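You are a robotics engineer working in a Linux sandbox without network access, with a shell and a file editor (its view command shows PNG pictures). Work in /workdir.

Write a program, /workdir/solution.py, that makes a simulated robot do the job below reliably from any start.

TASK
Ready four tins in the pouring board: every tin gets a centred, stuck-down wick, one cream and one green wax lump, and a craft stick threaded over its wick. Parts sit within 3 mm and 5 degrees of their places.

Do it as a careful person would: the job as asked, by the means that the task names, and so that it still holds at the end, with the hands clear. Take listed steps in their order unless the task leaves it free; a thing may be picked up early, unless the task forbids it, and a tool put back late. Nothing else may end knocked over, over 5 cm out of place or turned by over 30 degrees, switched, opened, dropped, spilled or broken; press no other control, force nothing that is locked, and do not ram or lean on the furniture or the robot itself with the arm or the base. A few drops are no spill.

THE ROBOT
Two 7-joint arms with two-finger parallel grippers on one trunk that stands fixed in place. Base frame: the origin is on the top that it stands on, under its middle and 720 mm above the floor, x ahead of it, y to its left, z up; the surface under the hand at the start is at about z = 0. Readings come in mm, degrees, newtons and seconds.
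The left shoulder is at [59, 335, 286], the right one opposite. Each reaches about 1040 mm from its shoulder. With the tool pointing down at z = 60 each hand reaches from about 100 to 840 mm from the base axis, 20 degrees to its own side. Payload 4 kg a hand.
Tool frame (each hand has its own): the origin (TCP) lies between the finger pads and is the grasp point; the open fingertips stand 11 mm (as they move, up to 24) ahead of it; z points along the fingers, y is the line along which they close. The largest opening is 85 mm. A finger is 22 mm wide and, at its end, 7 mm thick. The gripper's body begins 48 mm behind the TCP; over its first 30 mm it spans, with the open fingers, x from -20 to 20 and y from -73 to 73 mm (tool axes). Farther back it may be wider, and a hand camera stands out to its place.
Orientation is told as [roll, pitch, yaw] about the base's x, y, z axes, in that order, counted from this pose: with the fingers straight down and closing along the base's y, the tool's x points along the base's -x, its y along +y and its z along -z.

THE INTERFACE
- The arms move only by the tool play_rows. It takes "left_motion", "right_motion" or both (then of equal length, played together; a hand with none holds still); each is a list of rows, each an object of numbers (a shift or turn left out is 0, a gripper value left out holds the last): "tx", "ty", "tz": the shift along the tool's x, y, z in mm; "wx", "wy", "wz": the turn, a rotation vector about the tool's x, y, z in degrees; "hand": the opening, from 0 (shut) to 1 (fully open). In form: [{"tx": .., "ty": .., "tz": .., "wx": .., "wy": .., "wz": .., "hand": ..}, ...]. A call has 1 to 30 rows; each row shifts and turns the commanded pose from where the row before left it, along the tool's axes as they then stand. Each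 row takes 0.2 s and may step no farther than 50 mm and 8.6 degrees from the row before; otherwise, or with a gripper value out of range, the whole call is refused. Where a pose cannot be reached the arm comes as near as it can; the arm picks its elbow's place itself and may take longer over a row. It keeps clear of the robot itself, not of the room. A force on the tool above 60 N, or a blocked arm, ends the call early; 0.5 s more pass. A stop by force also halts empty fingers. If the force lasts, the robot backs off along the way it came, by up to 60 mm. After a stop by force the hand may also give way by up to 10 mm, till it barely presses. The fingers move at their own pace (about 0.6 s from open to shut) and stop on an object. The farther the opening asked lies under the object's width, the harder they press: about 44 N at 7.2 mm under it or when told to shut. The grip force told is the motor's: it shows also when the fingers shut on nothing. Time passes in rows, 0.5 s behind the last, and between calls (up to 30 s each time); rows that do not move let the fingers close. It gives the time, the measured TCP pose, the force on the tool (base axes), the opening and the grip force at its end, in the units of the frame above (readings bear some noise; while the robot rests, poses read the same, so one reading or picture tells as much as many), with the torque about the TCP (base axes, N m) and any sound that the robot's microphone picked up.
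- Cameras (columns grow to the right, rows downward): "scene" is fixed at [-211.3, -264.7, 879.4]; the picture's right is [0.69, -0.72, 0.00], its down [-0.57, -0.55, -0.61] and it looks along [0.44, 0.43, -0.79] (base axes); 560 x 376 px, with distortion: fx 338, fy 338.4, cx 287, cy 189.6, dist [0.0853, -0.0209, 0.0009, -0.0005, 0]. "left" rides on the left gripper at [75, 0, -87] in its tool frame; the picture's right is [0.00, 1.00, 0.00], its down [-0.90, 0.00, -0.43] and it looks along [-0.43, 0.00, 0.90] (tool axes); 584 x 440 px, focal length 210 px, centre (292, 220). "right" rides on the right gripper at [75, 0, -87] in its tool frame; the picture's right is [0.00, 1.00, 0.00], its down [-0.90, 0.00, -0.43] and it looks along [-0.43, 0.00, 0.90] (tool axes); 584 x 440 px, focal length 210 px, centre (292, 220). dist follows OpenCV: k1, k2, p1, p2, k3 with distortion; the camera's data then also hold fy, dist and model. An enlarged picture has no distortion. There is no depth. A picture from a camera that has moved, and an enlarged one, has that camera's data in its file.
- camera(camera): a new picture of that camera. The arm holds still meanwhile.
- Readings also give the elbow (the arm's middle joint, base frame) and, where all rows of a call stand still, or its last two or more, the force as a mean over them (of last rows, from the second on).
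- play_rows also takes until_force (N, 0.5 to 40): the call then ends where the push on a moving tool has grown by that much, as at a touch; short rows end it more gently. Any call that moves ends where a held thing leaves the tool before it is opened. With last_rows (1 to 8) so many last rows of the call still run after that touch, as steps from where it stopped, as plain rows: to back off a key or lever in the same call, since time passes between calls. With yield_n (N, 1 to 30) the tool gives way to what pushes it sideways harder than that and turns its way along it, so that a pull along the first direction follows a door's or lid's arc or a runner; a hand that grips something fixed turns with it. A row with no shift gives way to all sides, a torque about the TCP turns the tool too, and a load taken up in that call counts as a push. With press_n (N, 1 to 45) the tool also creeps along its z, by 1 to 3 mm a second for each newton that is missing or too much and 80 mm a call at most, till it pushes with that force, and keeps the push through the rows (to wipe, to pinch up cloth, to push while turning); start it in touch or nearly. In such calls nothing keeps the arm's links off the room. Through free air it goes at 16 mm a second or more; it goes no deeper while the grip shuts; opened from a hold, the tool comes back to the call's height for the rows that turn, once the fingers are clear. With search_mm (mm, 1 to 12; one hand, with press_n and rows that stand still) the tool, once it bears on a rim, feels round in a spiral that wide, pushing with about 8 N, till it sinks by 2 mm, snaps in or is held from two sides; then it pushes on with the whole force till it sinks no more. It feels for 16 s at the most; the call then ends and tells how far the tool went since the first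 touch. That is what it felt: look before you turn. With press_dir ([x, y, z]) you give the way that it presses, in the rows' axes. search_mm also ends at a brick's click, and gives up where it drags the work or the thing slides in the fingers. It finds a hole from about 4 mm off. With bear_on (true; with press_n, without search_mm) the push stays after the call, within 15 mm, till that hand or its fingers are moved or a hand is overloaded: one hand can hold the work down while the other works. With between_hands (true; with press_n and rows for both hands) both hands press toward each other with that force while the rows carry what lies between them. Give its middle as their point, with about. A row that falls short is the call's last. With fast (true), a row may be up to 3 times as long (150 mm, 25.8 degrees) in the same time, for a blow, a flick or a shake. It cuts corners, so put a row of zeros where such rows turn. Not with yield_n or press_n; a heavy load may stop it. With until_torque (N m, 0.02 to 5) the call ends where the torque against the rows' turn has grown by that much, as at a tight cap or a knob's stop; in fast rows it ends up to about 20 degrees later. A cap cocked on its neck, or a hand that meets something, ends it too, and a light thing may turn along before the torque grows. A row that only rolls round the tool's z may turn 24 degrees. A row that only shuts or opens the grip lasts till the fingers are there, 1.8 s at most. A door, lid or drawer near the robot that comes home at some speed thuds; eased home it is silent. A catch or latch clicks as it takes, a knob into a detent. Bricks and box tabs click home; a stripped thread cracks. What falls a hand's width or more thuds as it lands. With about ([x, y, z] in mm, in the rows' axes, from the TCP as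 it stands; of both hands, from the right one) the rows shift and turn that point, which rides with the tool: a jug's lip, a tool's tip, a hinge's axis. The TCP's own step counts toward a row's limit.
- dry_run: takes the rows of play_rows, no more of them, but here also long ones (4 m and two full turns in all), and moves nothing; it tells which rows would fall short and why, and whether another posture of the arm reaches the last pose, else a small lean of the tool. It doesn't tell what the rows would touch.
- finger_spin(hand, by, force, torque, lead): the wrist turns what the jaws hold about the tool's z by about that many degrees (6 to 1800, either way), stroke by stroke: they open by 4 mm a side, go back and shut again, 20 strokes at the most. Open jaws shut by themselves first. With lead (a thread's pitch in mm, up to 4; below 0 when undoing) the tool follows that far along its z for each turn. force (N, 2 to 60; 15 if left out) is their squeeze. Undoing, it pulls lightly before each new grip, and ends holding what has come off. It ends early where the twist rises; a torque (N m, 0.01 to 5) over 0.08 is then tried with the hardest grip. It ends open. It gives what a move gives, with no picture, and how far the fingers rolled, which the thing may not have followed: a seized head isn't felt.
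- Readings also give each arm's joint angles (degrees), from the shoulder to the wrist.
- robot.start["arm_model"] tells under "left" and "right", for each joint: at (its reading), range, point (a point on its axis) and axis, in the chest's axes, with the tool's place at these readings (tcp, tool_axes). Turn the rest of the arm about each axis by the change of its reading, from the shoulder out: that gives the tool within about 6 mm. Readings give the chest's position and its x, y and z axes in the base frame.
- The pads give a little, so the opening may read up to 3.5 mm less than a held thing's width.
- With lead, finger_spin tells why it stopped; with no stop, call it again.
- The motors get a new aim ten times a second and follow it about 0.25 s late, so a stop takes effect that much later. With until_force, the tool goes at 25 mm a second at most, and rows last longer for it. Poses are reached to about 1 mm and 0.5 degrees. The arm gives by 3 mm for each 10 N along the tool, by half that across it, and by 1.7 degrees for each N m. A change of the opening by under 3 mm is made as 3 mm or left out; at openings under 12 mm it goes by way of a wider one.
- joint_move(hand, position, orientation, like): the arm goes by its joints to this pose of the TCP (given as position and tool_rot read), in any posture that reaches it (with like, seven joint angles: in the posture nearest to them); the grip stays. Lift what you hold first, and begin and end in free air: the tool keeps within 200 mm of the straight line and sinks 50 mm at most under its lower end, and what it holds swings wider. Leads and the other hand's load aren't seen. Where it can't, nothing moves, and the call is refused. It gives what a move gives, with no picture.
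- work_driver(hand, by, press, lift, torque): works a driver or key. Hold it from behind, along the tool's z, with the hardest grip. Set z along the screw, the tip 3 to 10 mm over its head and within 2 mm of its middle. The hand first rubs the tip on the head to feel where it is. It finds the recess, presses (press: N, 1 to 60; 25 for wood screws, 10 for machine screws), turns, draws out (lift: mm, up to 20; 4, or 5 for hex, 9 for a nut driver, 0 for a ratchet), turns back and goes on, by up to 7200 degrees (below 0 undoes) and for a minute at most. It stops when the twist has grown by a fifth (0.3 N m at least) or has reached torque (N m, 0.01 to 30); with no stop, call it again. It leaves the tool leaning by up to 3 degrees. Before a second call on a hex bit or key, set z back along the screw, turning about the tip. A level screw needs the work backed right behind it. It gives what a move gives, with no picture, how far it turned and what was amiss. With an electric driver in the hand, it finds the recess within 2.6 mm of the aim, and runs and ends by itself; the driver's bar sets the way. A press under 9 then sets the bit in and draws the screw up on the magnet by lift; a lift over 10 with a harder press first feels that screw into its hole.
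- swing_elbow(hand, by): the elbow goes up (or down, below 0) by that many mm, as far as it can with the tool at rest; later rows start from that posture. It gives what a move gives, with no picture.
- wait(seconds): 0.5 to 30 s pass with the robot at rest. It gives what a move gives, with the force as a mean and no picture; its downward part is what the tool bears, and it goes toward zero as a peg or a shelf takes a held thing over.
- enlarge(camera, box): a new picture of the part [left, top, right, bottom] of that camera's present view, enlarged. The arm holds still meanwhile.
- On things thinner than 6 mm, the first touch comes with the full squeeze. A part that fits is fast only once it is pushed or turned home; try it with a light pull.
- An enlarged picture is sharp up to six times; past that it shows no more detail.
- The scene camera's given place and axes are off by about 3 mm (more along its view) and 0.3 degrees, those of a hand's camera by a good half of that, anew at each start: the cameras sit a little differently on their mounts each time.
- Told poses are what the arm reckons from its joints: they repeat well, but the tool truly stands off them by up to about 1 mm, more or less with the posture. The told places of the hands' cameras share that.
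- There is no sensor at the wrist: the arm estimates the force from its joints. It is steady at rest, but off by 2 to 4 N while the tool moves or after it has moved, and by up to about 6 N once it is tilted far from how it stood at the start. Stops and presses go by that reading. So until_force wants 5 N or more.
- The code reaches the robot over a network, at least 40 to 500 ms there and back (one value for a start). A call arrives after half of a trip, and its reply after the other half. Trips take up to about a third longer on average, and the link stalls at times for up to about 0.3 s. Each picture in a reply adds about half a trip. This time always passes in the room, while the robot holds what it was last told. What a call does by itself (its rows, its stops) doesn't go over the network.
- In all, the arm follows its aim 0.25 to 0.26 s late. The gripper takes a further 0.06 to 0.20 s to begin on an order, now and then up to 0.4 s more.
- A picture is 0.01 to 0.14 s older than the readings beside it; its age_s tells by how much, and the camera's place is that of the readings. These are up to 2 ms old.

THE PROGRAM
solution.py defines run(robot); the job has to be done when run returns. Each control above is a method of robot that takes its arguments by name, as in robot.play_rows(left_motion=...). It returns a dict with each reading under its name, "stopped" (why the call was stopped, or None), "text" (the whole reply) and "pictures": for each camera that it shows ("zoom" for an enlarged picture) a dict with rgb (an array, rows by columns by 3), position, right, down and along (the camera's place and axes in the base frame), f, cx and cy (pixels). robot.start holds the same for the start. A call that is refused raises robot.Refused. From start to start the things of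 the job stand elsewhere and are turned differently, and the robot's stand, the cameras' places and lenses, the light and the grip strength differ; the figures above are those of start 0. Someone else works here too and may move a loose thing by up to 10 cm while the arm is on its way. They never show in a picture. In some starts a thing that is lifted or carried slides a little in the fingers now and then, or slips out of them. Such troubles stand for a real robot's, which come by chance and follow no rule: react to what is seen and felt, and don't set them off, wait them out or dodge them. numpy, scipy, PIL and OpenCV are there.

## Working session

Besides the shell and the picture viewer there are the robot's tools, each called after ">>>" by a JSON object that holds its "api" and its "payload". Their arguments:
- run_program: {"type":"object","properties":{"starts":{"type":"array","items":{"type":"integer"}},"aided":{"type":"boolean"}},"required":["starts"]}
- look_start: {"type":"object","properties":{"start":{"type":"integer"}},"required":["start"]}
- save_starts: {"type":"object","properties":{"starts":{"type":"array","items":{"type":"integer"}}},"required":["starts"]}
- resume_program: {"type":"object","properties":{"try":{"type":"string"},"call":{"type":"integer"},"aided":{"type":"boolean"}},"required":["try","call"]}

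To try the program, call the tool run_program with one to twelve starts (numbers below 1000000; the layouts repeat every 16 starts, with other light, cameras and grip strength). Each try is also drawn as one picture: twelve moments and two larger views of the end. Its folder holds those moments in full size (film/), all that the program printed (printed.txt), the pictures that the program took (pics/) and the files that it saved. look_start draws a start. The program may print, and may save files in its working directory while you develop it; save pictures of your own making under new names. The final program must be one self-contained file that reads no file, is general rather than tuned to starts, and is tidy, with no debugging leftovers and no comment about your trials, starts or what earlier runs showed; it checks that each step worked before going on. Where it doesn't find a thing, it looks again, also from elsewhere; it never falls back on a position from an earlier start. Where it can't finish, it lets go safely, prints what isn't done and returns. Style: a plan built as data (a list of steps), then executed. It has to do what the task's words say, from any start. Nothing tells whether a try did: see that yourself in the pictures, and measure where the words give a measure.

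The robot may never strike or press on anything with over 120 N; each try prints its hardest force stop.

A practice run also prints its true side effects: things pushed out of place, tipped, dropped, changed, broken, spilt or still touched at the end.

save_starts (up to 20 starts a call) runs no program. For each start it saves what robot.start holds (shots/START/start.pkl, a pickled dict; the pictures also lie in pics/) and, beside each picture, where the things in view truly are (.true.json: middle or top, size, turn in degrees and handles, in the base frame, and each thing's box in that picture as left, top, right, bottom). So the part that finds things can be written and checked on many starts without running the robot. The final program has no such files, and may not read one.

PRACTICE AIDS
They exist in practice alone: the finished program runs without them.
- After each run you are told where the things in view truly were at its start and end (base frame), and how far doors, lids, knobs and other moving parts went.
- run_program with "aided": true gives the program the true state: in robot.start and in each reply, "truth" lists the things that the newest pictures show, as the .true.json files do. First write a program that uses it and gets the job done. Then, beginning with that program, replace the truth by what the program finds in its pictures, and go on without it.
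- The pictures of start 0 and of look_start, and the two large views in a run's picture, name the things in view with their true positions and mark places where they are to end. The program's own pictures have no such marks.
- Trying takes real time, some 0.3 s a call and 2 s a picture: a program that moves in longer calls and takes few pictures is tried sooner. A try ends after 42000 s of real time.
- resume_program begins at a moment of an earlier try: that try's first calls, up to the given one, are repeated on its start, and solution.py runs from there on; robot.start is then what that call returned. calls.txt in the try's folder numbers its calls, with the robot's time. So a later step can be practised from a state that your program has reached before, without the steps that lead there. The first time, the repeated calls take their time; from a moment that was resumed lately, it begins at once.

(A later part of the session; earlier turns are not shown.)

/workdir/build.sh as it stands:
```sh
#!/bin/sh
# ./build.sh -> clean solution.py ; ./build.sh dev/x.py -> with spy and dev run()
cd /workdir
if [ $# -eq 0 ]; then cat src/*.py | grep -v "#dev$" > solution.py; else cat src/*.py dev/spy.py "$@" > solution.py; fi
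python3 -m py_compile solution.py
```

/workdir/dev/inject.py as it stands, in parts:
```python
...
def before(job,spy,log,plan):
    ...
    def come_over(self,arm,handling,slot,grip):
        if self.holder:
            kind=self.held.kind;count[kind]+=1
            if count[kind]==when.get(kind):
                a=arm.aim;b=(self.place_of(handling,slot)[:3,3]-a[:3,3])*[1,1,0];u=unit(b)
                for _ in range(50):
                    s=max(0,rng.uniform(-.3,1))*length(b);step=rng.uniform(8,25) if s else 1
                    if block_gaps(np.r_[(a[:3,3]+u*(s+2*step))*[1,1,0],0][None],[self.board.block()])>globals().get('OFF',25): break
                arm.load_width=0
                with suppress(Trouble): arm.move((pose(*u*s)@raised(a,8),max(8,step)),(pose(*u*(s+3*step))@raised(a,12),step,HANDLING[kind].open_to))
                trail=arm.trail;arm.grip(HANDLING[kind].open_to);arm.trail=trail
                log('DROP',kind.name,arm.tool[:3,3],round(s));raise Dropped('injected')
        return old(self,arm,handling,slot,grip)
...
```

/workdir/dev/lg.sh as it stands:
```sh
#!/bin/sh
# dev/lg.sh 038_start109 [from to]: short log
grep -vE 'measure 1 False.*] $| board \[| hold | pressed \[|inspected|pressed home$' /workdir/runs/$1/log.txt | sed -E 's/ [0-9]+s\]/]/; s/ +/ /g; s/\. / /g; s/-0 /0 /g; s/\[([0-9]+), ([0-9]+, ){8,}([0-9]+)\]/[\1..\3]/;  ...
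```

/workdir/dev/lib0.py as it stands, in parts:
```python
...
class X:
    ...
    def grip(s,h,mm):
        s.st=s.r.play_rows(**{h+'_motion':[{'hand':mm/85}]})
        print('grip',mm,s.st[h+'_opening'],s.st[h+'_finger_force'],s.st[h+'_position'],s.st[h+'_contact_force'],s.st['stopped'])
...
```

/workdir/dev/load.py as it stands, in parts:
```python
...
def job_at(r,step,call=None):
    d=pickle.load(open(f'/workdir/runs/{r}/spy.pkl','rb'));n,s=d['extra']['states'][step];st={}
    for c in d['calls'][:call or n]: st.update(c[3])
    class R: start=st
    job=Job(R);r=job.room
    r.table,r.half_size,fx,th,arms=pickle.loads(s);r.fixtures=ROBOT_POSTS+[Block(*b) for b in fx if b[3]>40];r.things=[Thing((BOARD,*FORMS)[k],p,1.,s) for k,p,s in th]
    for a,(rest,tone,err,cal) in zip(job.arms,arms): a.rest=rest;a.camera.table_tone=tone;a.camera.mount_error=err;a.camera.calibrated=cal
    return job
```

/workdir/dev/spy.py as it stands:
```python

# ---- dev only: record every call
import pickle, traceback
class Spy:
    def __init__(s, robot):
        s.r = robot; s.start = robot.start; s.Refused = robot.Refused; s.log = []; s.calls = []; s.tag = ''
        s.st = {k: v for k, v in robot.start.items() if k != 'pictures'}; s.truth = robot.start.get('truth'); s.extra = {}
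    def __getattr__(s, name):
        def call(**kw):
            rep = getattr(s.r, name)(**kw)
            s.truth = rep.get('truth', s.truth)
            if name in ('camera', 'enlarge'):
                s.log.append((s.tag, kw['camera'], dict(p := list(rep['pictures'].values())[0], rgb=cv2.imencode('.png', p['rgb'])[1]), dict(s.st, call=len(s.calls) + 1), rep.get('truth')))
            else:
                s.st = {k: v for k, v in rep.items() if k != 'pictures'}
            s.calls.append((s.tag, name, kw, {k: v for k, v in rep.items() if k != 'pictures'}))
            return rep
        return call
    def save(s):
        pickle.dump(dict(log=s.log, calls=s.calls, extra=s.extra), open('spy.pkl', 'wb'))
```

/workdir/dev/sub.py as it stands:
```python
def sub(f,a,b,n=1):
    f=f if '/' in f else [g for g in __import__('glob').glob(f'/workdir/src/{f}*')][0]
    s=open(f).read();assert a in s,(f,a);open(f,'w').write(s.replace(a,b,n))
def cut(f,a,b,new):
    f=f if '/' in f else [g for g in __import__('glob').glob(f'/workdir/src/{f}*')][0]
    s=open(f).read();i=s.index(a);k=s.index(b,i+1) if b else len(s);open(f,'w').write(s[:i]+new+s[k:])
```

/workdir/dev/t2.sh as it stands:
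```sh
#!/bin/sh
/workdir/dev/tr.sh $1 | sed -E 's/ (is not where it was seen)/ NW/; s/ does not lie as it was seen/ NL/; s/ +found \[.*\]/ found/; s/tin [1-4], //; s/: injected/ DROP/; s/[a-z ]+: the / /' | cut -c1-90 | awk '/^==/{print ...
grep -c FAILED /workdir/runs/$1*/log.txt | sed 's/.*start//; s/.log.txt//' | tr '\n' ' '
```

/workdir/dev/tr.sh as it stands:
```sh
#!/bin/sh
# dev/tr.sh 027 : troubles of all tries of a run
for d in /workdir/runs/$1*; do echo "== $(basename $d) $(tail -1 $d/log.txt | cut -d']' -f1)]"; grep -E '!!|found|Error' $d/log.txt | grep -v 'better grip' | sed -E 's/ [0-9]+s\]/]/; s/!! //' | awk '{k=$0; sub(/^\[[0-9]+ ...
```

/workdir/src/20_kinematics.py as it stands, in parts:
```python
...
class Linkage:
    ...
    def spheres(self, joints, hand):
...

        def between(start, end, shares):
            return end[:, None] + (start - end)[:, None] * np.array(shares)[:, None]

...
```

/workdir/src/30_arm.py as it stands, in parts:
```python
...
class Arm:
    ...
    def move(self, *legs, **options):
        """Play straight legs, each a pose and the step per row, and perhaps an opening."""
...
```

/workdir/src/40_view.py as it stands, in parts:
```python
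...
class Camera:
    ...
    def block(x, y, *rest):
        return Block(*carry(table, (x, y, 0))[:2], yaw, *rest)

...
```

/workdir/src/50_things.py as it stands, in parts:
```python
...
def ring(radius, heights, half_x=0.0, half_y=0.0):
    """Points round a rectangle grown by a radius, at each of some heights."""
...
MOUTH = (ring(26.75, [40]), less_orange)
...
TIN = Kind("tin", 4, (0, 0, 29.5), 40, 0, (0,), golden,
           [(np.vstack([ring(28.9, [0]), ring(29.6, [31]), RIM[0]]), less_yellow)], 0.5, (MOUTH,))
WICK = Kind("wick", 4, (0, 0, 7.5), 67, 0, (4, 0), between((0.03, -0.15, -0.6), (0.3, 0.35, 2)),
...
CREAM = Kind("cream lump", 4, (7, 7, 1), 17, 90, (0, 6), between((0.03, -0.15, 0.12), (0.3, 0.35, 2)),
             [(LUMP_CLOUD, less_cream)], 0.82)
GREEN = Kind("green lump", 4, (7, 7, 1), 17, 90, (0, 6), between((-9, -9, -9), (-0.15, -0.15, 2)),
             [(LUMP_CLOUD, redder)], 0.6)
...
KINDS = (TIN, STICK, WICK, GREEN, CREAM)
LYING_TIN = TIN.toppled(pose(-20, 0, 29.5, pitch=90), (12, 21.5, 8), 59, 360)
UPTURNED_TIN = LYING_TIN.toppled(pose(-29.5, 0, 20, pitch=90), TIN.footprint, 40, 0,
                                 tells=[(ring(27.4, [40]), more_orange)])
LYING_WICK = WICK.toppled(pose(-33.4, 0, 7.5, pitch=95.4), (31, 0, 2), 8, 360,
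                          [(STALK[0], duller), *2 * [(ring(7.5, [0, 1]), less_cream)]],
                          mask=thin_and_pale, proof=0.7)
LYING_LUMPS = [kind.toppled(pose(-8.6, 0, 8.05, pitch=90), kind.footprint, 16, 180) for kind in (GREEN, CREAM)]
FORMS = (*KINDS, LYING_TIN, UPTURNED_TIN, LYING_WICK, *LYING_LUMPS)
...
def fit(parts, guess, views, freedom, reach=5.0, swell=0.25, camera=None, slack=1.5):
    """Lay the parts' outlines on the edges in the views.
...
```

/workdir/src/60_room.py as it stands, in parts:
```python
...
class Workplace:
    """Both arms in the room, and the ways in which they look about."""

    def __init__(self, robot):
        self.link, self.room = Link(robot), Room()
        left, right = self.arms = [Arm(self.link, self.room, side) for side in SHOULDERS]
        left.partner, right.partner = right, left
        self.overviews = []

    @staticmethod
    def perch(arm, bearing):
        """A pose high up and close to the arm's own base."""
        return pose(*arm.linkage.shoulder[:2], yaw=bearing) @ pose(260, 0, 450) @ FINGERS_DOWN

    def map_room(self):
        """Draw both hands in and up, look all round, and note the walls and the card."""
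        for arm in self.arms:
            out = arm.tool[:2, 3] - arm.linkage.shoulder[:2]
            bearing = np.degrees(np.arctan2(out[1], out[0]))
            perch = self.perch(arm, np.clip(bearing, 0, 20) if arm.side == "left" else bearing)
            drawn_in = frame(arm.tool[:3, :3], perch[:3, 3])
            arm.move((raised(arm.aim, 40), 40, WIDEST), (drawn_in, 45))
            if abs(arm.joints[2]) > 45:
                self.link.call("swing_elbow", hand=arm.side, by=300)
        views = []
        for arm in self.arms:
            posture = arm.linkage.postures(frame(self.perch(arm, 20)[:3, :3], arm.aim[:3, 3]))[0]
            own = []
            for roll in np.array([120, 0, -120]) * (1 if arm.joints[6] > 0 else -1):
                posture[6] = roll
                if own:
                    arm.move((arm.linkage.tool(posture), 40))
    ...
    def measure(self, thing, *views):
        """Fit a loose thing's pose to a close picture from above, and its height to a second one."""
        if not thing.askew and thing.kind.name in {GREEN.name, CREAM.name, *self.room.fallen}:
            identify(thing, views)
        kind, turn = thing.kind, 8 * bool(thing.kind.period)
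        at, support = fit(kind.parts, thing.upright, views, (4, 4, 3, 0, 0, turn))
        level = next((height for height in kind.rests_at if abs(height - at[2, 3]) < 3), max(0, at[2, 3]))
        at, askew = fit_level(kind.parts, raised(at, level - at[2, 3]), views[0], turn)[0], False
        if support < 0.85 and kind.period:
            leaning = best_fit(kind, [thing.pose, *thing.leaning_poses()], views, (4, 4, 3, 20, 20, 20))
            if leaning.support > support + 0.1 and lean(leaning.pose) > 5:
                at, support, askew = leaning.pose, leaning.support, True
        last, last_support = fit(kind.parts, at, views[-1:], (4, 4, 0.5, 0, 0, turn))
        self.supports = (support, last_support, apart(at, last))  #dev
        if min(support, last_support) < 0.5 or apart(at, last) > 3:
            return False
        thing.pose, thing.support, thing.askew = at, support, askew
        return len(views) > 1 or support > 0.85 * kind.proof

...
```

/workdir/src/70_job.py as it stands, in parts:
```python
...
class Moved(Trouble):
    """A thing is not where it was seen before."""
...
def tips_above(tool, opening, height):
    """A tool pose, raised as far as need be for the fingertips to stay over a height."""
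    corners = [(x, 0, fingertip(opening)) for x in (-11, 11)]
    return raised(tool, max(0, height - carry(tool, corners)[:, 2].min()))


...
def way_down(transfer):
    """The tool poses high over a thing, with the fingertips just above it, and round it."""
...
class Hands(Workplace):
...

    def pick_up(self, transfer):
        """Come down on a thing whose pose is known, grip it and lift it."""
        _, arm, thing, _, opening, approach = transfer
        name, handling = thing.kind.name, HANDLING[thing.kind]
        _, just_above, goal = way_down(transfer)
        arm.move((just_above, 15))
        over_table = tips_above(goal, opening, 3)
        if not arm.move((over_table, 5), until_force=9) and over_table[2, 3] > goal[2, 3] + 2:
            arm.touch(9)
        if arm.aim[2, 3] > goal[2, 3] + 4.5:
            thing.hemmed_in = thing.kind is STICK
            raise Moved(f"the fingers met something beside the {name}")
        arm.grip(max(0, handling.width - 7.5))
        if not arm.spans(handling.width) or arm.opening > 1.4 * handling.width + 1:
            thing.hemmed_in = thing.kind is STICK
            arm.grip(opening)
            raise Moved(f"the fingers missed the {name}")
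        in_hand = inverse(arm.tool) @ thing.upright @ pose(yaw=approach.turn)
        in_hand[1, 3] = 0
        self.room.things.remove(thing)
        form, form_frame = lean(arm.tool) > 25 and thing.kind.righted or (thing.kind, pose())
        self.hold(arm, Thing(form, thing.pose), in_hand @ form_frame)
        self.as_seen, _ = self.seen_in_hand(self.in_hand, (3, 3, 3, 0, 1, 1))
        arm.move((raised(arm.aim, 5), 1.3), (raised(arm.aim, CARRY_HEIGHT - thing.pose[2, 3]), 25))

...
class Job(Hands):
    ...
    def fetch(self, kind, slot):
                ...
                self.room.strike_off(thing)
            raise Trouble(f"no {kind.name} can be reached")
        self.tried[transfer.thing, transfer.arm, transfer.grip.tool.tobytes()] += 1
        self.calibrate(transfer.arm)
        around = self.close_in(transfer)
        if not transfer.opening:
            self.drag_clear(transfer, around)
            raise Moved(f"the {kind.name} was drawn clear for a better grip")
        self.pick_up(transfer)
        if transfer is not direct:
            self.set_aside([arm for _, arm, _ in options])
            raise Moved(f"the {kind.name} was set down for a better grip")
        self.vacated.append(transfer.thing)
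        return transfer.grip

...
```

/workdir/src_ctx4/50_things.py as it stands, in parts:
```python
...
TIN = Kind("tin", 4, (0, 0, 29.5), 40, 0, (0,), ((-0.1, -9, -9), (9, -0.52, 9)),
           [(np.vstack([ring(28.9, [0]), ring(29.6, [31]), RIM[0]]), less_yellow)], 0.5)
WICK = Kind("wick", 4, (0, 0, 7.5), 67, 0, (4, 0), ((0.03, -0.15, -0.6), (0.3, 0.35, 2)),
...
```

```bash
cd /workdir && dev/t2.sh 044
```

```text
== 044_start129 [694 1086s] [38] found [161] set in DROP [165] found [231] wick: it slipped out of the fingers [246] wick DROP [294] found [401] cream lump DROP [404] found [536] green lump DROP [539] found [604] stick DROP
== 044_start134 [763 1294s] [49] found [142] set in DROP [196] found [203] tin NL [209] tin NW [299] wick DROP [448] cream lump DROP [452] found [489] green lump DROP [516] green lump NL [692] stick DROP
== 044_start136 [757 1225s] [45] found [138] set in DROP [192] found [196] tin NL [239] [282] [295] set in: it slipped out of the fingers [314] found [318] tin NL [360] [411] set in: it slipped out of the fingers [425] wick DROP [553] cream lump DROP [622] green lump DROP [649] green lump NL
== 044_start137 [722 1029s] [42] found [132] set in DROP [169] found [237] wick DROP [392] cream lump DROP [395] found [445] green lump NL [503] green lump DROP [548] found [552] green lump NL [654] stick DROP
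== 044_start138 [772 1282s] [40] found [163] set in DROP [166] found [234] wick DROP [269] wick: it slipped out of the fingers [284] [430] cream lump DROP [433] found [476] green lump DROP [572] found [576] green lump NL [656] stick DROP [733] fingers met something beside the stick
== 044_start139 [676 1135s] [44] found [103] set in DROP [176] found [215] tin NL [244] fingers do not pass into the tin [252] [260] [268] [276] [284] [292] [300] [338] wick DROP [416] cream lump NL [565] green lump DROP
== 044_start141 [940 1464s] [41] found [99] set in: it slipped out of the fingers [113] set in DROP [151] tin NL [226] found [248] tin NL [330] wick: it slipped out of the fingers [346] wick DROP [359] wick: it slipped out of the fingers [437] found [474] cream lump DROP [478] cream lump NW [482] [600] found [604] cream lump NL [713] green lump DROP [742] found [746] green lump NL [850] stick DROP [898] found
== 044_start142 [753 1141s] [39] found [65] set in DROP [137] tin NL [212] tin NL [255] [298] [329] set in: it slipped out of the fingers [334] found [338] tin NL [379] [435] wick: it slipped out of the fingers [451] wick DROP [487] cream lump DROP [686] stick DROP
129:0 134:0 136:7 137:0 138:0 139:6 141:0 142:7 
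```

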